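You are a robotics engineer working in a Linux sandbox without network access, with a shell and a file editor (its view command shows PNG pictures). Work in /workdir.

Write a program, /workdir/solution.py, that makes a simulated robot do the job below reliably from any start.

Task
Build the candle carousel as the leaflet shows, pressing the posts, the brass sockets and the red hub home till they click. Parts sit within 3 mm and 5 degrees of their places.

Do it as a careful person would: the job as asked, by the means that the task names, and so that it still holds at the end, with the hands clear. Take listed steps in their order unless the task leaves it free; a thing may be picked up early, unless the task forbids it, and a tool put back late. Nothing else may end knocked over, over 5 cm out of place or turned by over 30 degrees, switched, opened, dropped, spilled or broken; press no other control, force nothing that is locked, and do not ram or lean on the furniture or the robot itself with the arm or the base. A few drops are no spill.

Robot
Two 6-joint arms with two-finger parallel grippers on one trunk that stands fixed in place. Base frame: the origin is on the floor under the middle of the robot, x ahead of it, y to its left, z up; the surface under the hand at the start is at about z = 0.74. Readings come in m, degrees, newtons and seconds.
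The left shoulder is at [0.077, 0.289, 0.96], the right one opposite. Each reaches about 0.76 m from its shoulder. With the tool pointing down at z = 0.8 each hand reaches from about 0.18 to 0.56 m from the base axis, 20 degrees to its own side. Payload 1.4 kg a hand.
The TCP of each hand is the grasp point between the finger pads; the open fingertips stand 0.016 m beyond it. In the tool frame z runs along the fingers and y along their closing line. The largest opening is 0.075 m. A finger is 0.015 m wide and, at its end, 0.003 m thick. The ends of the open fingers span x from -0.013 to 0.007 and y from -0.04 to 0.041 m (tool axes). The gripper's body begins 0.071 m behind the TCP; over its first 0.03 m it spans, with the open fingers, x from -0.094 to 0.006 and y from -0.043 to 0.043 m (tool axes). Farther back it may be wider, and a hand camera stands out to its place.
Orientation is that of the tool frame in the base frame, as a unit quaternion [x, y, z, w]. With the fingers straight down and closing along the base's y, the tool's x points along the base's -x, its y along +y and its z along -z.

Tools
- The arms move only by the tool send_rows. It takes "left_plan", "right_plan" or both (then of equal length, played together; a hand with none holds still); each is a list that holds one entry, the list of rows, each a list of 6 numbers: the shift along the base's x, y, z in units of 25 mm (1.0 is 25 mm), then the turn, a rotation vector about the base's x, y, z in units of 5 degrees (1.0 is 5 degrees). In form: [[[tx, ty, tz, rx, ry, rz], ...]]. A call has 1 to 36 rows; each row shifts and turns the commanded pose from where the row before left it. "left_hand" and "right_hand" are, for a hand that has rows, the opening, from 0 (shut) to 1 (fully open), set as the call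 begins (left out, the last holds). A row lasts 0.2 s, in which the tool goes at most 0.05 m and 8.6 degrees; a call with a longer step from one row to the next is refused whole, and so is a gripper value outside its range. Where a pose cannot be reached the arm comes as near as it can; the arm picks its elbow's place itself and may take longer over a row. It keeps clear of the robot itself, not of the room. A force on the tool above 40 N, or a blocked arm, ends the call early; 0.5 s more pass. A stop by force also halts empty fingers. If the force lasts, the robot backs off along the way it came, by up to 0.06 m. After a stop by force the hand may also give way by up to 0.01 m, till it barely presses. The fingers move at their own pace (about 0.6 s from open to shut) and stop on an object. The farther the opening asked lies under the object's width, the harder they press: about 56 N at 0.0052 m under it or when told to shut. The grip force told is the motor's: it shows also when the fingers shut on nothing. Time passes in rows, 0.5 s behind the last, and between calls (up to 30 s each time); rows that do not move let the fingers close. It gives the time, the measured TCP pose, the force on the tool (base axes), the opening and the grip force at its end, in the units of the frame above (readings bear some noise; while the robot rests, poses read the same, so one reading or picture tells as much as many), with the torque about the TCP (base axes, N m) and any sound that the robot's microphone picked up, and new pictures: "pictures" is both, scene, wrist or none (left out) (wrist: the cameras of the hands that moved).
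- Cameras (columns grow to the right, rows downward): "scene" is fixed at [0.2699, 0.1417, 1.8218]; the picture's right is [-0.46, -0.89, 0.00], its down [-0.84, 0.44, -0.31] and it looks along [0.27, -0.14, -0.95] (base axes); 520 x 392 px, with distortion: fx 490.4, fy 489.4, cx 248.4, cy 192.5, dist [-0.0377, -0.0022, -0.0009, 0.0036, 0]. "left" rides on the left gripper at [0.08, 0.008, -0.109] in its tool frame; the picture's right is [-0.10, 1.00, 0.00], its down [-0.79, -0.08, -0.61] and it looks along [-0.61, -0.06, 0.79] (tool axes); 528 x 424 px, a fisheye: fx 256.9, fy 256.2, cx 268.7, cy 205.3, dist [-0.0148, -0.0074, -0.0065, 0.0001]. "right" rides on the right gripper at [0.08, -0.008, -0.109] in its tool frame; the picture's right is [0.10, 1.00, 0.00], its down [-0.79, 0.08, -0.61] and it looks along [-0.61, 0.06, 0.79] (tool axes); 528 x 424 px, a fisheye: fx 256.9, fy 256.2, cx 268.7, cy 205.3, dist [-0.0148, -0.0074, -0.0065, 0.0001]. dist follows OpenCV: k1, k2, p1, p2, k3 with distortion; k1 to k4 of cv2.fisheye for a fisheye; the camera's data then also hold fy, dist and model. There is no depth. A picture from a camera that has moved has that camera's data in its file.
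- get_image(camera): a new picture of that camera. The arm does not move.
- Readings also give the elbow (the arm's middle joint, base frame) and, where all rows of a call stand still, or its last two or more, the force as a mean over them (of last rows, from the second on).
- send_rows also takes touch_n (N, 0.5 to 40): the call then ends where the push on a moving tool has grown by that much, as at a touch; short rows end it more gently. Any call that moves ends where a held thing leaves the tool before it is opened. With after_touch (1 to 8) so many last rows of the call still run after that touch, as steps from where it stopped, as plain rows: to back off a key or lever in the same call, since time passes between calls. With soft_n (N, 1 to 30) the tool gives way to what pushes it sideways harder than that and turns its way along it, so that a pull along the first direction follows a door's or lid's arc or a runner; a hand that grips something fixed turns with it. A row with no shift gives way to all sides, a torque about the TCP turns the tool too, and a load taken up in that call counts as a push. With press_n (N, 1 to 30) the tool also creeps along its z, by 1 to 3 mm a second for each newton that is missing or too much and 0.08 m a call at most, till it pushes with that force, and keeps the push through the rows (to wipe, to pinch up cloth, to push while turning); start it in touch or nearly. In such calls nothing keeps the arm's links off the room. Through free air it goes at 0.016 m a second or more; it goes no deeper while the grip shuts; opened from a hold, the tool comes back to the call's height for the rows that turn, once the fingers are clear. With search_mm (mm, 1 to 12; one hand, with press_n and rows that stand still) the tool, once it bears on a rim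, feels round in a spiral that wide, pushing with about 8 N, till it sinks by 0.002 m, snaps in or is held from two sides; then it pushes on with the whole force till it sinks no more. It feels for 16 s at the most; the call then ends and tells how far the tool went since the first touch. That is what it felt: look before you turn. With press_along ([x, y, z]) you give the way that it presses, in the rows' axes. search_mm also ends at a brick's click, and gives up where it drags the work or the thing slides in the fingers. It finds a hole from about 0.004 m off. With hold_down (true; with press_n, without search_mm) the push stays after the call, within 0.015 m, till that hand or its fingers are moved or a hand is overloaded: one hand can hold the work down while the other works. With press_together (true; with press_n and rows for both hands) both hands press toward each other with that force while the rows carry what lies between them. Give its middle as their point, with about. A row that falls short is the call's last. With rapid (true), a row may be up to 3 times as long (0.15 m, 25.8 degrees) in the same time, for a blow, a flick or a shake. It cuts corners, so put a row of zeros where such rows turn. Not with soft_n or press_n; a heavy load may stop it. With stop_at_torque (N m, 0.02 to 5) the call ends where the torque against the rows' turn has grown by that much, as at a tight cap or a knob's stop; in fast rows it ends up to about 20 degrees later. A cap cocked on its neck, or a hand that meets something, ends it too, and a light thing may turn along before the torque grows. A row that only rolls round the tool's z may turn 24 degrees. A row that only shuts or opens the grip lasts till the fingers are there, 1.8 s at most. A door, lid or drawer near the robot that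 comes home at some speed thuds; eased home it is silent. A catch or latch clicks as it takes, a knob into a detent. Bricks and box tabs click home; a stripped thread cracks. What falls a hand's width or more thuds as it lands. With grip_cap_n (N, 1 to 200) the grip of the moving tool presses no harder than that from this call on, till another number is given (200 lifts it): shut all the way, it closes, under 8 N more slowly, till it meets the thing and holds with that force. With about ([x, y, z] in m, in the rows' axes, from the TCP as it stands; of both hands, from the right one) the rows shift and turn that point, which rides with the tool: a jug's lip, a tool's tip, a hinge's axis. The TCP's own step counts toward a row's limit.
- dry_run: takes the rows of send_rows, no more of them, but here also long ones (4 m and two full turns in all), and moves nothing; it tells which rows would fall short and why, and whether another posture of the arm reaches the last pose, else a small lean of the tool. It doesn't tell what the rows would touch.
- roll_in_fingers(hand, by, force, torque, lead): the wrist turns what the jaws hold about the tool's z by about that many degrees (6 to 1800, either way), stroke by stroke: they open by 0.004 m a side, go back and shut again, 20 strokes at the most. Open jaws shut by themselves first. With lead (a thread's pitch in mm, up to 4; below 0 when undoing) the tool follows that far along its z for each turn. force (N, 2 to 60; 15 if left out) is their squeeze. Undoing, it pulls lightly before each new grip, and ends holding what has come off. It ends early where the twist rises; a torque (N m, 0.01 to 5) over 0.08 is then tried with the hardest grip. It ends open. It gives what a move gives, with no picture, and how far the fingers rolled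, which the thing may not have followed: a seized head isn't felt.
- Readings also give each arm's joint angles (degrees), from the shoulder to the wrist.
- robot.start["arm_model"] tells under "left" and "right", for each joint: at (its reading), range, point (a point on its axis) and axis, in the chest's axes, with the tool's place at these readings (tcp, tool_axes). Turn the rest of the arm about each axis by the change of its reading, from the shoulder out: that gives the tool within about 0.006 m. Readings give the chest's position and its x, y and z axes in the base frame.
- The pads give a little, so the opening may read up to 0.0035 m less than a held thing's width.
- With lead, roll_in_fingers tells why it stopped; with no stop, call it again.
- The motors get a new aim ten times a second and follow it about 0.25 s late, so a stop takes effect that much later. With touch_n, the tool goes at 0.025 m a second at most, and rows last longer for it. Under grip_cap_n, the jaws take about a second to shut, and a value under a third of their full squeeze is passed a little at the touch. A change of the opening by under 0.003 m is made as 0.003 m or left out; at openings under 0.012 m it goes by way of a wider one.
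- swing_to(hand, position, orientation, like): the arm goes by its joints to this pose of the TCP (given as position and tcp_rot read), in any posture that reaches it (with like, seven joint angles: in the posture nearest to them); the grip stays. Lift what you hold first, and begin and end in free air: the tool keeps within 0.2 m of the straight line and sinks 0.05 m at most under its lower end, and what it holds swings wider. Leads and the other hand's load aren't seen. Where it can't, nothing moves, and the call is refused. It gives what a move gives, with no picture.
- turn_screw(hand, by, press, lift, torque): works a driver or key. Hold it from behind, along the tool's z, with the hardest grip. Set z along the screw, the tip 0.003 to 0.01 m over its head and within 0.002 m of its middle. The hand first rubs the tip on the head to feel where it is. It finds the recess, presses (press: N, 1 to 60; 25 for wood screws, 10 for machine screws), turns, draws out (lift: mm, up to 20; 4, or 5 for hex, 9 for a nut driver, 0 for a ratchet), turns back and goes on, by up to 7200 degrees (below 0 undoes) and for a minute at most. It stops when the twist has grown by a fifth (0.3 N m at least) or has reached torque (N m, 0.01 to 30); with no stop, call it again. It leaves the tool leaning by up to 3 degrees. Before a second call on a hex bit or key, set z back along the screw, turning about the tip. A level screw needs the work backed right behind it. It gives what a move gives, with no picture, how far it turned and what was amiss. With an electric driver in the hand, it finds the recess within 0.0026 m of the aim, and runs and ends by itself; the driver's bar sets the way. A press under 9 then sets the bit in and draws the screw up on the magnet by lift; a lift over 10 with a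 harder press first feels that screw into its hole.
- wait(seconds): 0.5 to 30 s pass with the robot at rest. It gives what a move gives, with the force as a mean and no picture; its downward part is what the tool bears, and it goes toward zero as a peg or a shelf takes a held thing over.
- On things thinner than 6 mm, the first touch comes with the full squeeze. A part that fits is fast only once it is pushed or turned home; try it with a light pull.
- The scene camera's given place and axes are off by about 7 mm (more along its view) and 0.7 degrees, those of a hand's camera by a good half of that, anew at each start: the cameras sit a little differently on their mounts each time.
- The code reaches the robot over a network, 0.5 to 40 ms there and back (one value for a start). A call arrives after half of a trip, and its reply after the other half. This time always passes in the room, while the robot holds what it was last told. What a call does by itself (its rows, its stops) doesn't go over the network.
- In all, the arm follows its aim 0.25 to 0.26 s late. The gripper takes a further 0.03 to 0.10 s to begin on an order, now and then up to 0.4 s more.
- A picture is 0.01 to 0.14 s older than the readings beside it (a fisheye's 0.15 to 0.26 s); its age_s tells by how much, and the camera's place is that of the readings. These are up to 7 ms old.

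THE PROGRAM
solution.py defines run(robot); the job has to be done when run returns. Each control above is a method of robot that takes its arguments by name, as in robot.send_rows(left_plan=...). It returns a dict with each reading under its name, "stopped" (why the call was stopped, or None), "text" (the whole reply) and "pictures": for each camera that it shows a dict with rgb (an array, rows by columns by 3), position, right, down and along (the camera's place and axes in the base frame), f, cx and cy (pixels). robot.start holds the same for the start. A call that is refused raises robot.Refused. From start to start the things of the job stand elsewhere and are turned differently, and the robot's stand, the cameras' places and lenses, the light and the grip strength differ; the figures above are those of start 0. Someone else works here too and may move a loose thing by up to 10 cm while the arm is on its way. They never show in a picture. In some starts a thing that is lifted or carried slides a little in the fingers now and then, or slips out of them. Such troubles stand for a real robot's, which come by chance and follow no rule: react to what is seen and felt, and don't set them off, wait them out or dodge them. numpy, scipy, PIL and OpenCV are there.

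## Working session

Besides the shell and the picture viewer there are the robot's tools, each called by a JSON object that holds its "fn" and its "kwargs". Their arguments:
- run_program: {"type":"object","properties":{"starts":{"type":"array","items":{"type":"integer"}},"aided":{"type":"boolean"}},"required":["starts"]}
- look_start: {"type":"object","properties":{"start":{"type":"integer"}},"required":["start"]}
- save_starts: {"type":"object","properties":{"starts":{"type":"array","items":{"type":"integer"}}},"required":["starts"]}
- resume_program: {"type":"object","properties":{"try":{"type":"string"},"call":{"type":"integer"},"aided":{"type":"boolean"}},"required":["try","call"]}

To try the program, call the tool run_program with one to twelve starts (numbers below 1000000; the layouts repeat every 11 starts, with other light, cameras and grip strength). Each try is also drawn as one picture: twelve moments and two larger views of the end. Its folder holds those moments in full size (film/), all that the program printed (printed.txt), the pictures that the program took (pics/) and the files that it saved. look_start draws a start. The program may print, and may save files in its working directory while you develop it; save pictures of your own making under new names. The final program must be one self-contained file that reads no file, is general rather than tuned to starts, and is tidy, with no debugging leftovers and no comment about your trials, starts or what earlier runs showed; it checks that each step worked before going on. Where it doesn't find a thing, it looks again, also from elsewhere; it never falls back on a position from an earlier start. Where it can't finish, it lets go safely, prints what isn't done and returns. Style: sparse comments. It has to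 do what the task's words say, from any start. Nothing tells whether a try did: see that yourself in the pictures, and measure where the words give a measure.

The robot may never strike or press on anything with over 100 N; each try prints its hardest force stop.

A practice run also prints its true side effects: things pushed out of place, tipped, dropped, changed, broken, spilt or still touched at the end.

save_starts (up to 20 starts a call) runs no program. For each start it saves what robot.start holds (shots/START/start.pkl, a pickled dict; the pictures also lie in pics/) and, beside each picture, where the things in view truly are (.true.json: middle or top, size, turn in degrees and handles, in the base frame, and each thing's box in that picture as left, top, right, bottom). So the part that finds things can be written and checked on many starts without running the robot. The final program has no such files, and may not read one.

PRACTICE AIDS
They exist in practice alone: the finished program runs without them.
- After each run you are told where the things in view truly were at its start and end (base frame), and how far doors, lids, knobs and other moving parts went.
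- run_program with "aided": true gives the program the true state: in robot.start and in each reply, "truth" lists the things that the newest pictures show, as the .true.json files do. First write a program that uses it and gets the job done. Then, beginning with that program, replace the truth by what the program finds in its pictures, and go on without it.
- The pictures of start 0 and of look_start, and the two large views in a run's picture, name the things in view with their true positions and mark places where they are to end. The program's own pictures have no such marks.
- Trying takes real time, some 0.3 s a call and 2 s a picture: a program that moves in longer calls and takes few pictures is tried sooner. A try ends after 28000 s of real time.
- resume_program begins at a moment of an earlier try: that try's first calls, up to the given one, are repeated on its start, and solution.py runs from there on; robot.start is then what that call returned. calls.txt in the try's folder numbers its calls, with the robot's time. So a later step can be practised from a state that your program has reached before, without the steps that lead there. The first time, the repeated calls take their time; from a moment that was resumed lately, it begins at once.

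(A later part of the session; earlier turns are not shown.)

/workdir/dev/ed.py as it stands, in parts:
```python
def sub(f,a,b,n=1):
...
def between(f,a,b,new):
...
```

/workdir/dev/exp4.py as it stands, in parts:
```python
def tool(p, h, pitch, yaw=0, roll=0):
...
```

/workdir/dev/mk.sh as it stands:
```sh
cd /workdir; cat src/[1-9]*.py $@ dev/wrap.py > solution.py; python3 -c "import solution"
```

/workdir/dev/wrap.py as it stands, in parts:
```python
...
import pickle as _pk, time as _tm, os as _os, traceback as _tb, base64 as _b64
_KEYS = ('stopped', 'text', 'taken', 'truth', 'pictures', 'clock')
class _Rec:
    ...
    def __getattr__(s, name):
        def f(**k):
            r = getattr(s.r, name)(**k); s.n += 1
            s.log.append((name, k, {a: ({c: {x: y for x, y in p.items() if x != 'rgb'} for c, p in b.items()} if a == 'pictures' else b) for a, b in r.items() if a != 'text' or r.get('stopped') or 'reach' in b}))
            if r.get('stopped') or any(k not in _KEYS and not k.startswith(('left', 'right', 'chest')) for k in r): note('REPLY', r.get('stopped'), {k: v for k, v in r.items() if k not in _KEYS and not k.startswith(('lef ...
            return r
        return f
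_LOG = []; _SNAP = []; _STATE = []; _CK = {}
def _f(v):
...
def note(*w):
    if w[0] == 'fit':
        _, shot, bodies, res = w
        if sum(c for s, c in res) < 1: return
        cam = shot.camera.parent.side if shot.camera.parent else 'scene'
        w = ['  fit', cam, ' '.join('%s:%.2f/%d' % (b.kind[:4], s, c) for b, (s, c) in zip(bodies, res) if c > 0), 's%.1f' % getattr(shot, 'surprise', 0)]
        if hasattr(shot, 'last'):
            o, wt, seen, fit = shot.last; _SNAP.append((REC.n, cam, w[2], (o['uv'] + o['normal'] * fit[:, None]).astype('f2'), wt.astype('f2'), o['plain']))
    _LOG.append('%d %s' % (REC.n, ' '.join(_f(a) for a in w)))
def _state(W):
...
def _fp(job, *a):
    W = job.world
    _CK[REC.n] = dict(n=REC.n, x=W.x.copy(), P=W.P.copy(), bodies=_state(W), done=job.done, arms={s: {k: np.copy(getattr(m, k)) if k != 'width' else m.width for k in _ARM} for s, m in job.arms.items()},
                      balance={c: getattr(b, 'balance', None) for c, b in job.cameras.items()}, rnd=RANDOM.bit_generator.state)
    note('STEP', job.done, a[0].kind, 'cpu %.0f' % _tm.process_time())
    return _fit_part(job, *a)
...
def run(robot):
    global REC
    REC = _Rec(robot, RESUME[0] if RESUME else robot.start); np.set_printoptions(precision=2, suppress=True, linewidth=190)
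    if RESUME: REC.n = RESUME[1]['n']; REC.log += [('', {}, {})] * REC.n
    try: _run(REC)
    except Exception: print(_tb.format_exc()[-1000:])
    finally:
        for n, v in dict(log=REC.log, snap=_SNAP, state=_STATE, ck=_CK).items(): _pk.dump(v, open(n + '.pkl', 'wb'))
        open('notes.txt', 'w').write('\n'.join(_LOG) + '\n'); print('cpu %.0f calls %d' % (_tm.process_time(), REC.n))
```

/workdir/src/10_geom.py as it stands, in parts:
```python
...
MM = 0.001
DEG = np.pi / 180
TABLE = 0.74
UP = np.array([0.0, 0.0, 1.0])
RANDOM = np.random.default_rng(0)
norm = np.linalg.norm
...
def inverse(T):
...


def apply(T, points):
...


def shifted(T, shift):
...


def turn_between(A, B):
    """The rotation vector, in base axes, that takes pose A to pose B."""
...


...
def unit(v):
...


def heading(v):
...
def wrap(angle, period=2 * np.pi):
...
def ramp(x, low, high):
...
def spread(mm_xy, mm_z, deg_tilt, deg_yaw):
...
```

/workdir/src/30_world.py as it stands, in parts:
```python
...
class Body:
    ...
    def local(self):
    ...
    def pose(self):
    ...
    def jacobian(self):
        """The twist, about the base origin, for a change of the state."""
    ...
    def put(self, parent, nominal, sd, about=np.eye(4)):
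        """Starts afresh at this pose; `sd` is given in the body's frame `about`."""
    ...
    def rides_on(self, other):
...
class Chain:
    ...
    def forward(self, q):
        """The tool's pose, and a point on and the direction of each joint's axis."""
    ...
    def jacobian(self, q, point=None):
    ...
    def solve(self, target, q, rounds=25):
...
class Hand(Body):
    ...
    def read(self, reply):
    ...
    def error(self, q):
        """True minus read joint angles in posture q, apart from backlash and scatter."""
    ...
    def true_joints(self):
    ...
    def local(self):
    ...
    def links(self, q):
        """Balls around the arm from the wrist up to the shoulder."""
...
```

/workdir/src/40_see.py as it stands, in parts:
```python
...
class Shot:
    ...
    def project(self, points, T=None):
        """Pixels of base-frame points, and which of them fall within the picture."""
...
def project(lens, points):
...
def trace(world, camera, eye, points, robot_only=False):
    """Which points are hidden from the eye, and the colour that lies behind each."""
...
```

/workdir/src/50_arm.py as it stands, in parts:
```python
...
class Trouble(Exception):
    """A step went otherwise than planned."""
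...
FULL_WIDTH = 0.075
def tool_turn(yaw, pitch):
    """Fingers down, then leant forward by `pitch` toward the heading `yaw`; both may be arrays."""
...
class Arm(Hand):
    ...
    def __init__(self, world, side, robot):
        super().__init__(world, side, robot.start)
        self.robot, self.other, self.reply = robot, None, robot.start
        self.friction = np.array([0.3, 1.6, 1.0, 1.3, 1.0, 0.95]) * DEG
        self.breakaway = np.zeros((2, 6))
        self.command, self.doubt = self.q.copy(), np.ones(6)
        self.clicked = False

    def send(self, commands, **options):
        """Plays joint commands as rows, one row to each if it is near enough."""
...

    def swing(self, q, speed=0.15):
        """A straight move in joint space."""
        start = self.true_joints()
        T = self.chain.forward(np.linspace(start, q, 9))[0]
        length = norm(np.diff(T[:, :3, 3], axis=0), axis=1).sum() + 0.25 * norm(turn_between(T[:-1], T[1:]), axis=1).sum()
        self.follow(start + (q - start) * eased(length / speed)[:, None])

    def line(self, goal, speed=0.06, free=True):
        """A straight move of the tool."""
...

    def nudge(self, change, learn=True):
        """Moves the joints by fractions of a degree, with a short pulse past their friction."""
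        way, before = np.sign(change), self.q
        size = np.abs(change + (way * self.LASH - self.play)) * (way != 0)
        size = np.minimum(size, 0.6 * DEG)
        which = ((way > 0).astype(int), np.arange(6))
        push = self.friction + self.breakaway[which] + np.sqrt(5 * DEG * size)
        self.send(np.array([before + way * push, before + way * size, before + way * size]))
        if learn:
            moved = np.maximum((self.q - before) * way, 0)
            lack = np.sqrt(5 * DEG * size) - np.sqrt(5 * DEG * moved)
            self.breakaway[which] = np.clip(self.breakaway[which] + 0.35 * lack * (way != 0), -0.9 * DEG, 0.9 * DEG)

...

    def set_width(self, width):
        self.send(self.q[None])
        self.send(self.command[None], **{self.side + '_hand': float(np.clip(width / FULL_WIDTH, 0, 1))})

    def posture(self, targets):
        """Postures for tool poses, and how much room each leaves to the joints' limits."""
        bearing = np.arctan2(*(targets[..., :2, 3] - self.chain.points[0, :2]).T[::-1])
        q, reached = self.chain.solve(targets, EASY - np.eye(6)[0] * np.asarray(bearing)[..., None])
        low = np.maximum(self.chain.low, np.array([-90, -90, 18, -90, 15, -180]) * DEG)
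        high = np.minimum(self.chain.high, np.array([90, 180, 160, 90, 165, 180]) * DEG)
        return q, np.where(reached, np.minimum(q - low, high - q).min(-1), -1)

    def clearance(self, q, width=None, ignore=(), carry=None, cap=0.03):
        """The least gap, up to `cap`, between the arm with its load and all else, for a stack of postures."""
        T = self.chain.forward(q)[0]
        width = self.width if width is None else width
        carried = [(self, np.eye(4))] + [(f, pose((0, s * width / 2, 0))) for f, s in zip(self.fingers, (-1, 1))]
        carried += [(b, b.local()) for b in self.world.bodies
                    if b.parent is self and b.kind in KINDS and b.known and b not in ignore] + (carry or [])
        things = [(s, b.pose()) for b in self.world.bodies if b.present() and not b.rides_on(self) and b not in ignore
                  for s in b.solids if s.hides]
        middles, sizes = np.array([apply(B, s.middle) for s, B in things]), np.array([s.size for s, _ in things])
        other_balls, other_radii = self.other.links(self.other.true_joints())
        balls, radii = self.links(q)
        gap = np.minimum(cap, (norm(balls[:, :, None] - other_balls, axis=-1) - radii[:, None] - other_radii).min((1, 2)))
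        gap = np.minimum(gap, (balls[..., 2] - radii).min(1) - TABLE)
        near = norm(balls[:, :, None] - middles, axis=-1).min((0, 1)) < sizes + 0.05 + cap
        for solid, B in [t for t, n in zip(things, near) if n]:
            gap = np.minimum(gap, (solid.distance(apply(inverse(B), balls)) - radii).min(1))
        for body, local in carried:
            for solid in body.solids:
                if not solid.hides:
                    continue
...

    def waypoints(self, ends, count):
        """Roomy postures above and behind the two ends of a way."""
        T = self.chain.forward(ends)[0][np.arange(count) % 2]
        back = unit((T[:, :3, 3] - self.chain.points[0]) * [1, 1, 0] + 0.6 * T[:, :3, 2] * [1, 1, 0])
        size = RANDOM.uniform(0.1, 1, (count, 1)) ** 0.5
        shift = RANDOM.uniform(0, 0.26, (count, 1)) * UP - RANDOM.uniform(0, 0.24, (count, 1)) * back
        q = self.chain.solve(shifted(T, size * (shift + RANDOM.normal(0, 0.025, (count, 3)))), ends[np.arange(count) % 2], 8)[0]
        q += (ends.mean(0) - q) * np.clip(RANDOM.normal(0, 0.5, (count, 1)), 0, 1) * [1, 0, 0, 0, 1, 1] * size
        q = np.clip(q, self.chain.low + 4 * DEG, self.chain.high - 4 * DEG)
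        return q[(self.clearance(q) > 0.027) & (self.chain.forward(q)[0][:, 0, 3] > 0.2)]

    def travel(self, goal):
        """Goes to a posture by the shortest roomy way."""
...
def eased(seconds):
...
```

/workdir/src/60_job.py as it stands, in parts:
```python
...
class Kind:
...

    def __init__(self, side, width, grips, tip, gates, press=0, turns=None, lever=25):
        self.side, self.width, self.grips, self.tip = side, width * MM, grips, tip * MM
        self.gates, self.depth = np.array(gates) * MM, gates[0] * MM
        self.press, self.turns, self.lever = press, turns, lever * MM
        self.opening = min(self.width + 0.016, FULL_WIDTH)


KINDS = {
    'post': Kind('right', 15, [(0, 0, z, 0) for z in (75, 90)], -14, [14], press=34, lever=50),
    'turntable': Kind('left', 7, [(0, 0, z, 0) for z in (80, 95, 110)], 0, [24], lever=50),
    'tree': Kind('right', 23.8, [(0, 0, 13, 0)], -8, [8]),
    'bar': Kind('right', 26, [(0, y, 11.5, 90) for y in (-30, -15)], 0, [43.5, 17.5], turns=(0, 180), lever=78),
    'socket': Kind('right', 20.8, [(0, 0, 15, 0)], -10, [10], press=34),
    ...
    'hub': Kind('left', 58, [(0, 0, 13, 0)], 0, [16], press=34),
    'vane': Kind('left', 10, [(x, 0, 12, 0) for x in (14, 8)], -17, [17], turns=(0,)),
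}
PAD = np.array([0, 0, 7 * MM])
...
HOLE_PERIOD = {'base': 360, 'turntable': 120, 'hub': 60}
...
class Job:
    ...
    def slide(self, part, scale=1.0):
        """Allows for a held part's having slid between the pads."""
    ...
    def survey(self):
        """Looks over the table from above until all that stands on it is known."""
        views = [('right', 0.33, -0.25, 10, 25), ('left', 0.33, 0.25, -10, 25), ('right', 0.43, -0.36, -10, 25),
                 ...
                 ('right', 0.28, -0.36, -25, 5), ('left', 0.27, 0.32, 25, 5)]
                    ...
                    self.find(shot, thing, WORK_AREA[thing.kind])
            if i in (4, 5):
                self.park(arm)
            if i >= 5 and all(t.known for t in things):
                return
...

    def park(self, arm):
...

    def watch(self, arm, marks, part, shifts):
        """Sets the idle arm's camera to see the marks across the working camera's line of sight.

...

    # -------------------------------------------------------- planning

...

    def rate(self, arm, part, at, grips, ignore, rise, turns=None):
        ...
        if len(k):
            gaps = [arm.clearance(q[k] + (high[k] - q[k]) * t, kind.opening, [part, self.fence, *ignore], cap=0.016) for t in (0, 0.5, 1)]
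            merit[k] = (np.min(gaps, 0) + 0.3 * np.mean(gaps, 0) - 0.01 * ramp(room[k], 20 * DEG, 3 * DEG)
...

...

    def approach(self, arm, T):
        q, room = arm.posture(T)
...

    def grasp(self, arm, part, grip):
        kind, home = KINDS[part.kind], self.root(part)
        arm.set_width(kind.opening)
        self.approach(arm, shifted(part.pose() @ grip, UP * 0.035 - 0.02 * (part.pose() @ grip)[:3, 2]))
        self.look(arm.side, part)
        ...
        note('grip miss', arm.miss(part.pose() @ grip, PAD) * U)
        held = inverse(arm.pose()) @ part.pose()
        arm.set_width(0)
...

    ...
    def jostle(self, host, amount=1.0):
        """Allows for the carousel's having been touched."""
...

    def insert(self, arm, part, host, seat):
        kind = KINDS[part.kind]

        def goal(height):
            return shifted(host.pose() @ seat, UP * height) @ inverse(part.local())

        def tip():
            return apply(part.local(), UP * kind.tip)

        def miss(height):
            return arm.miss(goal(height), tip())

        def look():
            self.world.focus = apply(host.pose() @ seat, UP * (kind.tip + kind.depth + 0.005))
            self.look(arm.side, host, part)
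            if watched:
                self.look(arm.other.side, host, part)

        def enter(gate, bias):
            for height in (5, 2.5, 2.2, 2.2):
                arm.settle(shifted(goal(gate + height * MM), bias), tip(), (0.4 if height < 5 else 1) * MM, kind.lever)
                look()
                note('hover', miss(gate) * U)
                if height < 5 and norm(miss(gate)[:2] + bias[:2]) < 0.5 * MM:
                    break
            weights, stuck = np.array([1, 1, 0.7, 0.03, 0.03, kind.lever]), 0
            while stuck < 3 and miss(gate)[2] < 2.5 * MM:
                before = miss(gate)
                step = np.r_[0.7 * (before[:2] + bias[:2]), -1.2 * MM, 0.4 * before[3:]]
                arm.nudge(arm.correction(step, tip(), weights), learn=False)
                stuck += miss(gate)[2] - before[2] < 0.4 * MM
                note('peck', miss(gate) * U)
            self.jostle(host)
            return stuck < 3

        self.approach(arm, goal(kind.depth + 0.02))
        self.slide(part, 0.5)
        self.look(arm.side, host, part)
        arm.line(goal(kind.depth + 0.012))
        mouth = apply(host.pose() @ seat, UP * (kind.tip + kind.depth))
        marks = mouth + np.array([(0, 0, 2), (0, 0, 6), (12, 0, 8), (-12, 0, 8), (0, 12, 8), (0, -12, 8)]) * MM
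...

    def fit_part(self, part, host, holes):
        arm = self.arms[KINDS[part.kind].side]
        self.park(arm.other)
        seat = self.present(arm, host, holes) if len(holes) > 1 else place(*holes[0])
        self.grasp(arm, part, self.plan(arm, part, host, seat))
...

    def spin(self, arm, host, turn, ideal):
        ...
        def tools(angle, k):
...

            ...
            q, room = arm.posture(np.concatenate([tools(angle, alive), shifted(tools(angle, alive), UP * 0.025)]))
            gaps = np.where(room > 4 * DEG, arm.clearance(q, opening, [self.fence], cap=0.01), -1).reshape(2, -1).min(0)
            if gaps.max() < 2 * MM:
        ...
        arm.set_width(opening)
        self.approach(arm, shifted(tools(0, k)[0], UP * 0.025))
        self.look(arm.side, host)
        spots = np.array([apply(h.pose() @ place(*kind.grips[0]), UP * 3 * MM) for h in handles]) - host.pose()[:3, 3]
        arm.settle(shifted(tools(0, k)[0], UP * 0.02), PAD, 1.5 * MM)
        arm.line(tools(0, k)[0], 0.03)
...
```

```bash
cd /workdir/dev; python3 - <<'E'
from ed import *
sub('a',"-0.9 * DEG, 0.9 * DEG)","-0.9 * DEG, 1.4 * DEG)")
sub('a',"self.breakaway = np.zeros((2, 6))","self.breakaway = np.array([[0, 0.5, 0.1, 0, 0, 0], [0, 0.2, 0.1, 0, 0, 0]]) * DEG")
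sub('a',"def swing(self, q, speed=0.15):","def swing(self, q, speed=0.2):")
sub('a',"def nudge(self, change, learn=True):","def nudge(self, change):")
between('a',"        if learn:\n            moved","    def set_width",'''        lack = np.sqrt(5 * DEG * size) - np.sqrt(5 * DEG * np.maximum((self.q - before) * way, 0))
        self.breakaway[which] = np.clip(self.breakaway[which] + 0.3 * lack * (way != 0), -0.9 * DEG, 1.4 * DEG)

    def miss(self, goal, point):
        """The shift of a point of the tool, and the turn, that remain to the goal."""
        T = self.pose()
        return np.r_[apply(goal, point) - apply(T, point), turn_between(T, goal)]

    def rates(self, point):
        return self.chain.jacobian(self.true_joints(), apply(self.pose(), point))

    def fall(self, point):
        """The shift and turn, for each metre of descent, when the shoulder alone lowers a point of the tool."""
        way = self.rates(point)[:, 1]
        return way / -way[2]

    def settle(self, goal, point, weights, within, falling=False):
        """Nudges a point of the tool onto its goal or, if `falling`, onto the line along which it will fall there."""
        for _ in range(7):
            miss, J = self.miss(goal, point), self.rates(point)
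            used = np.arange(6) > (2 if falling else 0)
            if falling:
                miss, J = miss + self.fall(point) * miss[2], J + np.outer(self.fall(point), J[2])
            miss, J = miss * weights, J * weights[:, None]
            for _ in range(5):
                A = J * used
                change = np.linalg.solve(A.T @ A + 0.03 ** 2 * np.eye(6), A.T @ miss)
                effect = np.where(used, np.abs(change) * norm(J, axis=0), 1)
                if effect.min() > 0.3 * MM:
                    break
                used[effect.argmin()] = False
            if norm(J @ (change * used)) < within:
                return
            self.nudge(0.8 * change * used)

    def give(self, point, force):
        """How far the joint commands must lead for the tool to bear with this force at a point."""
        return force @ self.rates(point)[:3] * (1 / self.STIFFNESS + self.SAG)

    def dip(self, point, depth):
        """Lowers a point by the shoulder alone; the other joints stick, so that it keeps to its line."""
        lead = self.friction[1] + depth / -self.rates(point)[2, 1] * np.r_[0, eased(depth / 0.012), 1]
        self.send(self.q + np.outer(lead, np.eye(6)[1]))

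    def wiggle(self, point, down=4.0, sideways=1.5):
        """Bears down lightly while pushing round in a circle, to work a peg off a rim and into its hole."""
        lead = self.give(point, -down * UP) + self.friction * np.eye(6)[1]
        rows = [0.5 * lead * np.eye(6)[1], lead * [1, 1, 0.5, 0.3, 0.3, 0.3], lead]
        for angle in np.arange(1, 13) * 55 * DEG:
            push = self.give(point, sideways * np.array([np.cos(angle), np.sin(angle), 0]))
            rows.append(lead + push + np.clip(3 * push, -self.friction, self.friction) * [0, 0, 0, 1, 1, 0])
        self.send(self.q + np.array(rows + [lead, 0.5 * lead, 0.3 * self.friction * np.eye(6)[1]]))

    def push(self, point, force):
        """One stroke: bears straight down at a point of the tool and eases off again. True if something clicked."""
        give = self.give(point, -force * UP)
        rows = int(np.clip(norm(self.rates(point)[:3] @ give) / 0.014, 3, 21))
        share = np.r_[np.linspace(0, 1, rows + 1)[1:], 1, 1, np.linspace(1, 0, rows // 2 + 2)[1:]]
        self.clicked = False
        self.send(self.q + give * share[:, None])
        note('push', force, self.pose()[:3, 3] * 1000, self.clicked)
        return self.clicked

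''')
sub('a',"np.array([90, 180, 160, 90, 165, 180])","np.array([90, 180, 152, 90, 165, 180])")
sub('a',"q = np.clip(q, self.chain.low + 4 * DEG, self.chain.high - 4 * DEG)","q = np.clip(q, self.chain.low + 4 * DEG, np.minimum(self.chain.high - 4 * DEG, 148 * DEG))")
sub('a',"""        other_balls, other_radii = self.other.links(self.other.true_joints())
""","""        other_balls, other_radii = self.other.links(self.other.true_joints())
        other_radii = other_radii - (not self.other.known)
""")
sub('a',"""    def waypoints(self""",'''    def room(self, *args, **options):
        """The clearance once the other arm is out of the way."""
        self.other.known = False
        gap = self.clearance(*args, **options)
        self.other.known = True
        return gap

    def waypoints(self''')
sub('j',"gaps = [arm.clearance(q[k] +","gaps = [arm.room(q[k] +")
sub('j',"arm.clearance(q, opening, [self.fence], cap=0.01)","arm.room(q, opening, [self.fence], cap=0.01)")
between('j',"    def watch(self","    # -------------------------------------------------------- planning",'''    def watch(self, arm, marks, part, postures):
        """Sets the idle arm's camera to see the marks across the working camera's line of sight.

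        It keeps clear of the working arm's coming postures, the last of which is the one to be watched."""
        n, middle, worker, mount = 2500, marks.mean(0), arm.other, arm.camera.local()
        T = tool_turn(heading(middle - arm.chain.points[0]) + RANDOM.uniform(-1.3, 1.3, n), RANDOM.uniform(0.1, 1.35, n))
        ray = unit(np.c_[RANDOM.uniform(-0.55, 0.1, n), RANDOM.uniform(-0.9, 0.9, n), np.ones(n)])
        T[:, :3, 3] = middle - (T[:, :3, :3] @ (mount[:3, 3] + ray * RANDOM.uniform(0.15, 0.34, (n, 1)))[..., None])[..., 0]
        T[0] = arm.pose()
        eyes = (T @ mount)[:, :3, 3]
        sight = unit(middle - eyes)
        own_sight = unit(middle - (worker.chain.forward(postures[-1])[0] @ worker.camera.local())[:3, 3])
        merit = norm(np.cross(sight, own_sight), axis=1) / (norm(middle - eyes, axis=1) + 0.1)
        uv, seen = project(self.robot.start['pictures'][arm.side], apply(inverse(T @ mount), marks))
        merit *= ramp(-sight[:, 2], 0.05, 0.3) * ramp(-sight[:, 2], 0.95, 0.5) * seen.all(1)
        merit *= ramp(norm(uv.mean(1) - [265, 190], axis=1), 330, 120) * ramp(uv[..., 1].min(1), 20, 70)
        merit[0] *= 1.25
        order = np.argsort(-merit)[:1200]
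        q, room = arm.posture(T[order])
        order, q = order[room > 6 * DEG][:400], q[room > 6 * DEG][:400]
        now = worker.q
        for posture in postures:
            worker.q = posture - worker.error(posture)
            free = arm.clearance(q, FULL_WIDTH) > np.where(order, 0.029, 0.024) if len(q) else []
            order, q = order[free], q[free]
        arm.known = part.known = False
        hidden = np.array([trace(self.world, worker.camera, eyes[i], marks)[0].mean() for i in order[:60]])
        arm.known = part.known = True
        worker.q = now
        merit = merit[order[:60]] * (1 - hidden) ** 2
        note('watch', merit.max() if len(merit) else None, len(q), len(merit) and order[merit.argmax()])
        for i in np.argsort(-merit)[:3]:
            try:
                if order[i]:
                    arm.travel(q[i])
                return True
            except NoWay:
                pass
        self.park(arm)
        return False

''')
between('j',"    def approach(self","    def grasp(",'''    def postures(self, arm, poses):
        q, room = arm.posture(np.array(poses))
        if room.min() < 0:
            raise Trouble(f'the {arm.side} arm cannot reach that far')
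        return q

    def approach(self, arm, poses):
        """Travels to the first of these tool poses, with the other arm clear of them all."""
        q = self.postures(arm, poses)
        if (arm.clearance(q, cap=0.02) < arm.room(q, cap=0.02)).any() or arm.apart(q) < 0.02:
            self.park(arm.other)
        try:
            arm.travel(q[0])
        except NoWay:
            self.park(arm.other)
            arm.travel(q[0])

''')
sub('j',"if (arm.clearance(q, cap=0.02) < arm.room(q, cap=0.02)).any() or arm.apart(q) < 0.02:","if arm.clearance(q, ignore=[b for b in self.world.bodies if not b.rides_on(arm.other) and b.parent is not arm]).min() < 0.018:")
E
sed -n '/def clearance/,/return gap$/p' ../src/50_arm.py | head -40
```

```text
    def clearance(self, q, width=None, ignore=(), carry=None, cap=0.03):
        """The least gap, up to `cap`, between the arm with its load and all else, for a stack of postures."""
        T = self.chain.forward(q)[0]
        width = self.width if width is None else width
        carried = [(self, np.eye(4))] + [(f, pose((0, s * width / 2, 0))) for f, s in zip(self.fingers, (-1, 1))]
        carried += [(b, b.local()) for b in self.world.bodies
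                    if b.parent is self and b.kind in KINDS and b.known and b not in ignore] + (carry or [])
        things = [(s, b.pose()) for b in self.world.bodies if b.present() and not b.rides_on(self) and b not in ignore
                  for s in b.solids if s.hides]
        middles, sizes = np.array([apply(B, s.middle) for s, B in things]), np.array([s.size for s, _ in things])
        other_balls, other_radii = self.other.links(self.other.true_joints())
        other_radii = other_radii - (not self.other.known)
        balls, radii = self.links(q)
        gap = np.minimum(cap, (norm(balls[:, :, None] - other_balls, axis=-1) - radii[:, None] - other_radii).min((1, 2)))
        gap = np.minimum(gap, (balls[..., 2] - radii).min(1) - TABLE)
        near = norm(balls[:, :, None] - middles, axis=-1).min((0, 1)) < sizes + 0.05 + cap
        for solid, B in [t for t, n in zip(things, near) if n]:
            gap = np.minimum(gap, (solid.distance(apply(inverse(B), balls)) - radii).min(1))
        for body, local in carried:
            for solid in body.solids:
                if not solid.hides:
                    continue
                S = T @ local
                middle, points = apply(S, solid.middle[None]), apply(S, solid.balls[:, :3])
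                gap = np.minimum(gap, points[..., 2].min(1) - TABLE + (4 * MM if body.kind == 'finger' else 0))
                gap = np.minimum(gap, (solid.distance(apply(inverse(S), other_balls)) - other_radii).min(1))
                near = norm(middle - middles, axis=-1) - sizes - solid.size < gap[:, None]
                for j in np.flatnonzero(near.any(0)):
                    k, (other, B) = np.flatnonzero(near[:, j]), things[j]
                    k = k[other.distance(apply(inverse(B), middle[k, 0])) - solid.size < gap[k]]
                    if len(k):
                        there = other.distance(apply(inverse(B), points[k])) - solid.balls[:, 3]
                        back = solid.distance(apply(inverse(S[k]) @ B, other.balls[:, :3])) - other.balls[:, 3]
                        gap[k] = np.minimum(gap[k], np.minimum(there.min(1), back.min(1)))
        return gap
```

```bash
cd /workdir/dev; python3 - <<'E'
from ed import *
sub('a',"ignore=(), carry=None, cap=0.03):","ignore=(), cap=0.03, floor=TABLE):")
sub('a',"b not in ignore] + (carry or [])","b not in ignore]")
sub('a',".min(1) - TABLE)\n",".min(1) - floor)\n")
sub('a',".min(1) - TABLE + (4",".min(1) - floor + (4")
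sub('a',"""    def waypoints(self""",'''    def crowded(self, q):
        """Whether the other arm is in the way of any of these postures."""
        rest = [b for b in self.world.bodies if not b.rides_on(self) and not b.rides_on(self.other)]
        return self.clearance(q, ignore=rest, floor=0).min() < 0.018

    def waypoints(self''')
sub('j',"if arm.clearance(q, ignore=[b for b in self.world.bodies if not b.rides_on(arm.other) and b.parent is not arm]).min() < 0.018:","if arm.crowded(q):")
between('j',"        arm.set_width(kind.opening)\n        self.approach","        held = inverse",'''
        def above(height, back=0.0):
            T = part.pose() @ grip
            return shifted(T, UP * height - back * T[:3, 2])

        arm.set_width(kind.opening)
        self.approach(arm, [above(0.035, 0.02), above(0.02), above(0)])
        self.look(arm.side, part)
        arm.line(above(0.022))
        self.look(arm.side, part)
        arm.settle(above(0.02), PAD, np.array([1, 1, 0.2, 0.05, 0.05, 0.05]), 2 * MM)
        arm.line(above(0.001), 0.03)
        self.look(arm.side, part)
        arm.settle(above(0), PAD, np.array([1, 1, 0.7, 0.04, 0.04, 0.04]), 1 * MM)
        note('grip miss', arm.miss(above(0), PAD) * U)
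''')
between('j',"    def insert(self","    def fit_part",'''    def insert(self, arm, part, host, seat):
        kind = KINDS[part.kind]
        weights = np.array([1, 1, 0, 0.015, 0.015, kind.lever])

        def goal(height):
            return shifted(host.pose() @ seat, UP * height) @ inverse(part.local())

        def tip():
            return apply(part.local(), UP * kind.tip)

        def miss(height):
            return arm.miss(goal(height), tip())

        def look(both):
            self.world.focus = apply(host.pose() @ seat, UP * (kind.tip + kind.depth + 0.005))
            self.look(arm.side, host, part)
            if both and watched:
                self.look(arm.other.side, host, part)

        def hover(gate, height):
            back = arm.fall(tip())[:3] * [1, 1, 0] * min(height, 8 * MM)
            arm.line(shifted(goal(gate + height), -back), 0.03, free=miss(gate)[2] < -2 * MM)

        def line_up(gate, bias):
            for i in range(5):
                look(both=i % 2 == 0)
                off = miss(gate - 0.7 * MM)
                aside = norm((off + arm.fall(tip()) * off[2] + np.r_[bias, 0, 0, 0]) * weights)
                note('hover', off * U, aside * 1000)
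                if aside > 5 * MM or norm(off[3:5]) > 2.5 * DEG or not 1.5 * MM < -off[2] < 10 * MM:
                    hover(gate, 13 * MM)
                    hover(gate, 5 * MM)
                    continue
                arm.settle(shifted(goal(gate - 0.7 * MM), bias), tip(), weights, 0.45 * MM, falling=True)
                if aside < 1.1 * MM:
                    return

        def enter(gate):
            off = miss(gate)
            note('aligned', (off + arm.fall(tip()) * (off[2] - 0.7 * MM)) * U, off[2] * 1000)
            arm.dip(tip(), 4.5 * MM - miss(gate)[2])
            note('dip', miss(gate) * U)
            if miss(gate)[2] < 3 * MM:
                arm.wiggle(tip())
                note('wiggle', miss(gate) * U)
            self.jostle(host)
            return miss(gate)[2] > 3 * MM

        way = [goal(kind.depth + 0.02), goal(0), goal(kind.depth + 0.035), goal(kind.depth + 0.005)]
        mouth = apply(host.pose() @ seat, UP * (kind.tip + kind.depth))
        marks = mouth + np.array([(0, 0, 2), (0, 0, 6), (12, 0, 8), (-12, 0, 8), (0, 12, 8), (0, -12, 8)]) * MM
        watched = self.watch(arm.other, marks, part, self.postures(arm, way))
        self.approach(arm, way[:1])
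        self.slide(part, 0.5)
        look(both=False)
        for gate in kind.gates:
            for attempt in range(9):
                hover(gate, 5 * MM)
                line_up(gate, (0.5 + 0.15 * attempt) * MM * (attempt > 1) * np.array([np.cos(2.4 * attempt), np.sin(2.4 * attempt), 0]))
                if enter(gate):
                    break
                self.slide(part, 0.4)
                arm.line(shifted(arm.pose(), UP * 0.012), 0.03, free=False)
            else:
                raise Trouble(f'the {part.kind} does not go in')
        arm.line(goal(-1.5 * MM), 0.015, free=False)
        note('down', miss(0) * U)
        if kind.press:
            any(arm.push(tip(), force) for force in (19, 25, 30, 35))
        elif miss(0)[2] < -1 * MM:
            arm.wiggle(tip())
        note('seated', miss(0) * U, self.world.x[part.k] * U)
        arm.set_width(kind.opening)
        part.put(host, seat, spread(0.5, 3, 2, 0 if part.kind not in HOLE_PERIOD and not kind.turns else 4))
        self.jostle(host, 2)
        arm.line(shifted(arm.pose(), UP * 0.032), 0.04)
        look(both=True)
        note('placed', part.kind, self.world.x[part.k] * U, self.shares.get(part), part.pose()[:3, 3] * 1000)

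''')
sub('j',"""        self.park(arm.other)
        seat = self.present""","""        seat = self.present""")
sub('j',"self.approach(arm, shifted(tools(0, k)[0], UP * 0.025))","self.approach(arm, [shifted(tools(t * reached, k)[0], UP * h) for h in (0.025, 0) for t in (0, 0.3, 0.7, 1)])")
sub('j',"arm.settle(shifted(tools(0, k)[0], UP * 0.02), PAD, 1.5 * MM)","arm.settle(shifted(tools(0, k)[0], UP * 0.025), PAD, np.array([1, 1, 0.2, 0.05, 0.05, 0.05]), 1.5 * MM)")
sub('j',"press=0, turns=None, lever=25)","press=False, turns=None, lever=0)")
sub('j',"press=34, lever=50","press=True"); sub('j',"press=34","press=True",0); sub('j',"[24], lever=50","[24]"); sub('j',"[17], turns=(0,))","[17], turns=(0,), lever=15)")
sub('j',"            if i in (4, 5):\n                self.park(arm)\n","            if i == 4:\n                self.park(arm)\n")
E
python3 - <<'E'
s=open('/workdir/dev/wrap.py').read()
s=s.replace("r = getattr(s.r, name)(**k); s.n += 1","r = getattr(s.r, name)(**k); s.n += 1; r['wall'] = _tm.time()").replace("'pictures', 'clock')","'pictures', 'clock', 'wall')")
s=s.replace("note('STEP', job.done, a[0].kind, 'cpu %.0f' % _tm.process_time())","note('STEP', job.done, a[0].kind, 'cpu %.0f wall %.0f' % (_tm.process_time(), _tm.time() - _T0))").replace("_LOG = [];","_T0 = _tm.time(); _LOG = [];")
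s=s.replace("    _LOG.append('%d %s' % (REC.n, ' '.join(_f(a) for a in w)))","    _LOG.append('%d %s' % (REC.n, ' '.join(_f(a) for a in w))); open('live.txt', 'a').write(_LOG[-1] + '\\n')")
open('/workdir/dev/wrap.py','w').write(s)
E
sh mk.sh; nproc
```

```text
2
```

{"fn": "run_program", "kwargs": {"starts": [0,1,2,3], "aided": true}}

```text
start 0: the program ran to its end; ended at 706 s after 509 calls; force stops 0; side effects: carousel cup0 is still touched; picture: runs/017_start0/film.png
truly, at the start (base frame, m): carousel base middle [0.484, -0.053, 0.765], turned -90.0 degrees; turntable middle [0.603, 0.161, 0.825], turned -97.0 degrees; fir tree middle [0.532, -0.232, 0.785], turned 1.0 degrees; small candle middle [0.586, -0.356, 0.782], turned 1.0 degrees; fir tree middle [0.533, -0.282, 0.785], turned 1.0 degrees; small candle middle [0.587, -0.406, 0.782], turned 1.0 degrees; fir tree middle [0.533, -0.332, 0.785], turned 1.0 degrees; small candle middle [0.587, -0.456, 0.782], turned 1.0 degrees; cross bar middle [0.385, -0.33, 0.746], turned -100.0 degrees; vane middle [0.473, 0.332, 0.766], turned -12.0 degrees; vane middle [0.463, 0.288, 0.766], turned -12.0 degrees; vane middle [0.453, 0.244, 0.766], turned -12.0 degrees; vane middle [0.444, 0.2, 0.766], turned -12.0 degrees; vane middle [0.434, 0.156, 0.766], turned -12.0 degrees; vane middle [0.424, 0.112, 0.766], turned -12.0 degrees; turned post middle [0.584, -0.256, 0.828], turned 1.0 degrees
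truly, at the end (base frame, m): carousel base middle [0.484, -0.053, 0.765], turned -90.0 degrees; turntable middle [0.484, -0.053, 0.853], turned 99.0 degrees; fir tree middle [0.521, -0.047, 0.802], turned -179.0 degrees; small candle middle [0.586, -0.356, 0.782], turned 1.0 degrees; fir tree middle [0.471, -0.087, 0.802], turned 159.0 degrees; small candle middle [0.586, -0.406, 0.782], turned 1.0 degrees; fir tree middle [0.461, -0.024, 0.802], turned 37.0 degrees; small candle middle [0.587, -0.456, 0.782], turned 1.0 degrees; cross bar middle [0.485, -0.054, 0.9], turned -89.0 degrees; vane middle [0.473, 0.332, 0.766], turned -12.0 degrees; vane middle [0.463, 0.288, 0.766], turned -12.0 degrees; vane middle [0.453, 0.244, 0.766], turned -12.0 degrees; vane middle [0.444, 0.2, 0.766], turned -12.0 degrees; vane middle [0.434, 0.156, 0.766], turned -12.0 degrees; vane middle [0.424, 0.112, 0.766], turned -12.0 degrees; turned post middle [0.485, -0.131, 0.83], turned 18.0 degrees
Traceback (most recent call last):
  File "solution.py", line 1619, in run
    try: _run(REC)
         ~~~~^^^^^
  File "solution.py", line 1550, in run
    Job(robot).build()
    ~~~~~~~~~~~~~~~~^^
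  File "solution.py", line 1543, in build
    self.fit_part(part, host, holes)
    ~~~~~~~~~~~~~^^^^^^^^^^^^^^^^^^^
  File "solution.py", line 1599, in _fp
    return _fit_part(job, *a)
  File "solution.py", line 1464, in fit_part
    self.insert(arm, part, host, self.aim(arm, part, host, seat))
    ~~~~~~~~~~~^^^^^^^^^^^^^^^^^^^^^^^^^^^^^^^^^^^^^^^^^^^^^^^^^^
  File "solution.py", line 1444, in insert
    raise Trouble(f'the {part.kind} does not go in')
<run_path>.Trouble: the socket does not go in

cpu 74 calls 509

start 1: the program ran to its end; ended at 347 s after 241 calls; force stops 0; side effects: none; picture: runs/017_start1/film.png
truly, at the start (base frame, m): carousel base middle [0.502, -0.034, 0.765], turned -93.0 degrees; turntable middle [0.562, 0.169, 0.825], turned -93.0 degrees; fir tree middle [0.571, -0.233, 0.785], turned -7.0 degrees; small candle middle [0.608, -0.363, 0.782], turned -7.0 degrees; fir tree middle [0.566, -0.282, 0.785], turned -7.0 degrees; small candle middle [0.603, -0.413, 0.782], turned -7.0 degrees; fir tree middle [0.56, -0.332, 0.785], turned -7.0 degrees; small candle middle [0.597, -0.462, 0.782], turned -7.0 degrees; cross bar middle [0.384, -0.299, 0.746], turned -80.0 degrees; vane middle [0.37, 0.376, 0.766], turned 16.0 degrees; vane middle [0.383, 0.332, 0.766], turned 16.0 degrees; vane middle [0.395, 0.289, 0.766], turned 16.0 degrees; vane middle [0.408, 0.246, 0.766], turned 16.0 degrees; vane middle [0.42, 0.203, 0.766], turned 16.0 degrees; vane middle [0.433, 0.16, 0.766], turned 16.0 degrees; turned post middle [0.62, -0.264, 0.828], turned -7.0 degrees
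truly, at the end (base frame, m): carousel base middle [0.502, -0.035, 0.765], turned -92.0 degrees; turntable middle [0.502, -0.035, 0.853], turned -34.0 degrees; fir tree middle [0.481, -0.065, 0.802], turned 23.0 degrees; small candle middle [0.608, -0.363, 0.782], turned -7.0 degrees; fir tree middle [0.486, -0.001, 0.802], turned 7.0 degrees; small candle middle [0.602, -0.412, 0.782], turned -7.0 degrees; fir tree middle [0.559, -0.332, 0.785], turned -7.0 degrees; small candle middle [0.597, -0.462, 0.781], turned -7.0 degrees; cross bar middle [0.384, -0.299, 0.746], turned -80.0 degrees; vane middle [0.37, 0.376, 0.766], turned 16.0 degrees; vane middle [0.383, 0.332, 0.766], turned 16.0 degrees; vane middle [0.395, 0.289, 0.766], turned 16.0 degrees; vane middle [0.408, 0.246, 0.766], turned 16.0 degrees; vane middle [0.42, 0.203, 0.766], turned 16.0 degrees; vane middle [0.433, 0.16, 0.766], turned 16.0 degrees; turned post middle [0.499, -0.112, 0.83], turned 14.0 degrees
le "solution.py", line 1524, in present
    if abs(turns[i]) < slack or attempt == 3 or not self.spin(arm, host, turns[i], ideal):
                                                    ~~~~~~~~~^^^^^^^^^^^^^^^^^^^^^^^^^^^^
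  File "solution.py", line 1500, in spin
    arm.settle(shifted(tools(0, k)[0], UP * 0.025), PAD, np.array([1, 1, 0.2, 0.05, 0.05, 0.05]), 1.5 * MM)
    ~~~~~~~~~~^^^^^^^^^^^^^^^^^^^^^^^^^^^^^^^^^^^^^^^^^^^^^^^^^^^^^^^^^^^^^^^^^^^^^^^^^^^^^^^^^^^^^^^^^^^^^
  File "solution.py", line 898, in settle
    self.nudge(0.8 * change * used)
    ~~~~~~~~~~^^^^^^^^^^^^^^^^^^^^^
  File "solution.py", line 864, in nudge
    self.send(np.array([before + way * push, before + way * size, before + way * size]))
    ~~~~~~~~~^^^^^^^^^^^^^^^^^^^^^^^^^^^^^^^^^^^^^^^^^^^^^^^^^^^^^^^^^^^^^^^^^^^^^^^^^^^
  File "solution.py", line 818, in send
    raise Trouble(f"the {self.side} arm stopped: {self.reply['stopped'] or 'out of reach'}")
<run_path>.Trouble: the right arm stopped: out of reach

cpu 44 calls 241

start 2: the program ran to its end; ended at 745 s after 519 calls; force stops 0; side effects: carousel cup1 is still touched; picture: runs/017_start2/film.png
truly, at the start (base frame, m): carousel base middle [0.538, -0.04, 0.765], turned -89.0 degrees; turntable middle [0.623, 0.176, 0.825], turned -100.0 degrees; fir tree middle [0.526, -0.251, 0.785], turned 7.0 degrees; small candle middle [0.592, -0.369, 0.782], turned 7.0 degrees; fir tree middle [0.532, -0.301, 0.785], turned 7.0 degrees; small candle middle [0.598, -0.419, 0.782], turned 7.0 degrees; fir tree middle [0.538, -0.35, 0.785], turned 7.0 degrees; small candle middle [0.604, -0.468, 0.782], turned 7.0 degrees; cross bar middle [0.367, -0.28, 0.746], turned -116.0 degrees; vane middle [0.446, 0.362, 0.766], turned -6.0 degrees; vane middle [0.441, 0.318, 0.766], turned -6.0 degrees; vane middle [0.436, 0.273, 0.766], turned -6.0 degrees; vane middle [0.431, 0.228, 0.766], turned -6.0 degrees; vane middle [0.426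, 0.183, 0.766], turned -6.0 degrees; vane middle [0.422, 0.139, 0.766], turned -6.0 degrees; turned post middle [0.58, -0.27, 0.828], turned 7.0 degrees
truly, at the end (base frame, m): carousel base middle [0.538, -0.04, 0.765], turned -89.0 degrees; turntable middle [0.538, -0.04, 0.853], turned 92.0 degrees; fir tree middle [0.575, -0.039, 0.802], turned -166.0 degrees; small candle middle [0.591, -0.369, 0.782], turned 7.0 degrees; fir tree middle [0.521, -0.073, 0.802], turned 144.0 degrees; small candle middle [0.597, -0.418, 0.782], turned 7.0 degrees; fir tree middle [0.519, -0.009, 0.802], turned 46.0 degrees; small candle middle [0.603, -0.468, 0.782], turned 7.0 degrees; cross bar middle [0.538, -0.041, 0.9], turned -89.0 degrees; vane middle [0.446, 0.362, 0.766], turned -6.0 degrees; vane middle [0.441, 0.318, 0.766], turned -6.0 degrees; vane middle [0.436, 0.273, 0.766], turned -6.0 degrees; vane middle [0.431, 0.228, 0.766], turned -6.0 degrees; vane middle [0.426, 0.183, 0.766], turned -6.0 degrees; vane middle [0.422, 0.139, 0.766], turned -6.0 degrees; turned post middle [0.539, -0.118, 0.83], turned 25.0 degrees
Traceback (most recent call last):
  File "solution.py", line 1619, in run
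    try: _run(REC)
         ~~~~^^^^^
  File "solution.py", line 1550, in run
    Job(robot).build()
    ~~~~~~~~~~~~~~~~^^
  File "solution.py", line 1543, in build
    self.fit_part(part, host, holes)
    ~~~~~~~~~~~~~^^^^^^^^^^^^^^^^^^^
  File "solution.py", line 1599, in _fp
    return _fit_part(job, *a)
  File "solution.py", line 1464, in fit_part
    self.insert(arm, part, host, self.aim(arm, part, host, seat))
    ~~~~~~~~~~~^^^^^^^^^^^^^^^^^^^^^^^^^^^^^^^^^^^^^^^^^^^^^^^^^^
  File "solution.py", line 1444, in insert
    raise Trouble(f'the {part.kind} does not go in')
<run_path>.Trouble: the socket does not go in

cpu 74 calls 519

start 3: the program ran to its end; ended at 534 s after 390 calls; force stops 0; side effects: carousel cup0 is still touched; picture: runs/017_start3/film.png
truly, at the start (base frame, m): carousel base middle [0.492, -0.046, 0.765], turned -89.0 degrees; turntable middle [0.554, 0.153, 0.825], turned -82.0 degrees; fir tree middle [0.549, -0.215, 0.785], turned -10.0 degrees; small candle middle [0.579, -0.347, 0.782], turned -10.0 degrees; fir tree middle [0.541, -0.264, 0.785], turned -10.0 degrees; small candle middle [0.571, -0.396, 0.782], turned -10.0 degrees; fir tree middle [0.532, -0.313, 0.785], turned -10.0 degrees; small candle middle [0.563, -0.445, 0.782], turned -10.0 degrees; cross bar middle [0.396, -0.309, 0.746], turned -99.0 degrees; vane middle [0.421, 0.394, 0.766], turned -6.0 degrees; vane middle [0.416, 0.349, 0.766], turned -6.0 degrees; vane middle [0.411, 0.304, 0.766], turned -6.0 degrees; vane middle [0.406, 0.26, 0.766], turned -6.0 degrees; vane middle [0.401, 0.215, 0.766], turned -6.0 degrees; vane middle [0.396, 0.17, 0.766], turned -6.0 degrees; turned post middle [0.596, -0.248, 0.828],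 turned -10.0 degrees
truly, at the end (base frame, m): carousel base middle [0.492, -0.046, 0.765], turned -89.0 degrees; turntable middle [0.492, -0.046, 0.853], turned 85.0 degrees; fir tree middle [0.528, -0.049, 0.802], turned 156.0 degrees; small candle middle [0.579, -0.346, 0.782], turned -9.0 degrees; fir tree middle [0.47, -0.076, 0.802], turned 166.0 degrees; small candle middle [0.571, -0.396, 0.782], turned -9.0 degrees; fir tree middle [0.476, -0.012, 0.802], turned 14.0 degrees; small candle middle [0.562, -0.445, 0.782], turned -9.0 degrees; cross bar middle [0.491, -0.046, 0.9], turned -89.0 degrees; vane middle [0.421, 0.394, 0.766], turned -6.0 degrees; vane middle [0.416, 0.349, 0.766], turned -6.0 degrees; vane middle [0.411, 0.304, 0.766], turned -6.0 degrees; vane middle [0.406, 0.26, 0.766], turned -6.0 degrees; vane middle [0.401, 0.215, 0.766], turned -6.0 degrees; vane middle [0.396, 0.17, 0.766], turned -6.0 degrees; turned post middle [0.493, -0.124, 0.83], turned 8.0 degrees
Traceback (most recent call last):
  File "solution.py", line 1619, in run
    try: _run(REC)
         ~~~~^^^^^
  File "solution.py", line 1550, in run
    Job(robot).build()
    ~~~~~~~~~~~~~~~~^^
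  File "solution.py", line 1543, in build
    self.fit_part(part, host, holes)
    ~~~~~~~~~~~~~^^^^^^^^^^^^^^^^^^^
  File "solution.py", line 1599, in _fp
    return _fit_part(job, *a)
  File "solution.py", line 1462, in fit_part
    self.grasp(arm, part, self.plan(arm, part, host, seat))
    ~~~~~~~~~~^^^^^^^^^^^^^^^^^^^^^^^^^^^^^^^^^^^^^^^^^^^^^
  File "solution.py", line 1359, in grasp
    raise Trouble(f'the {part.kind} was not gripped')
<run_path>.Trouble: the socket was not gripped

cpu 58 calls 390
```

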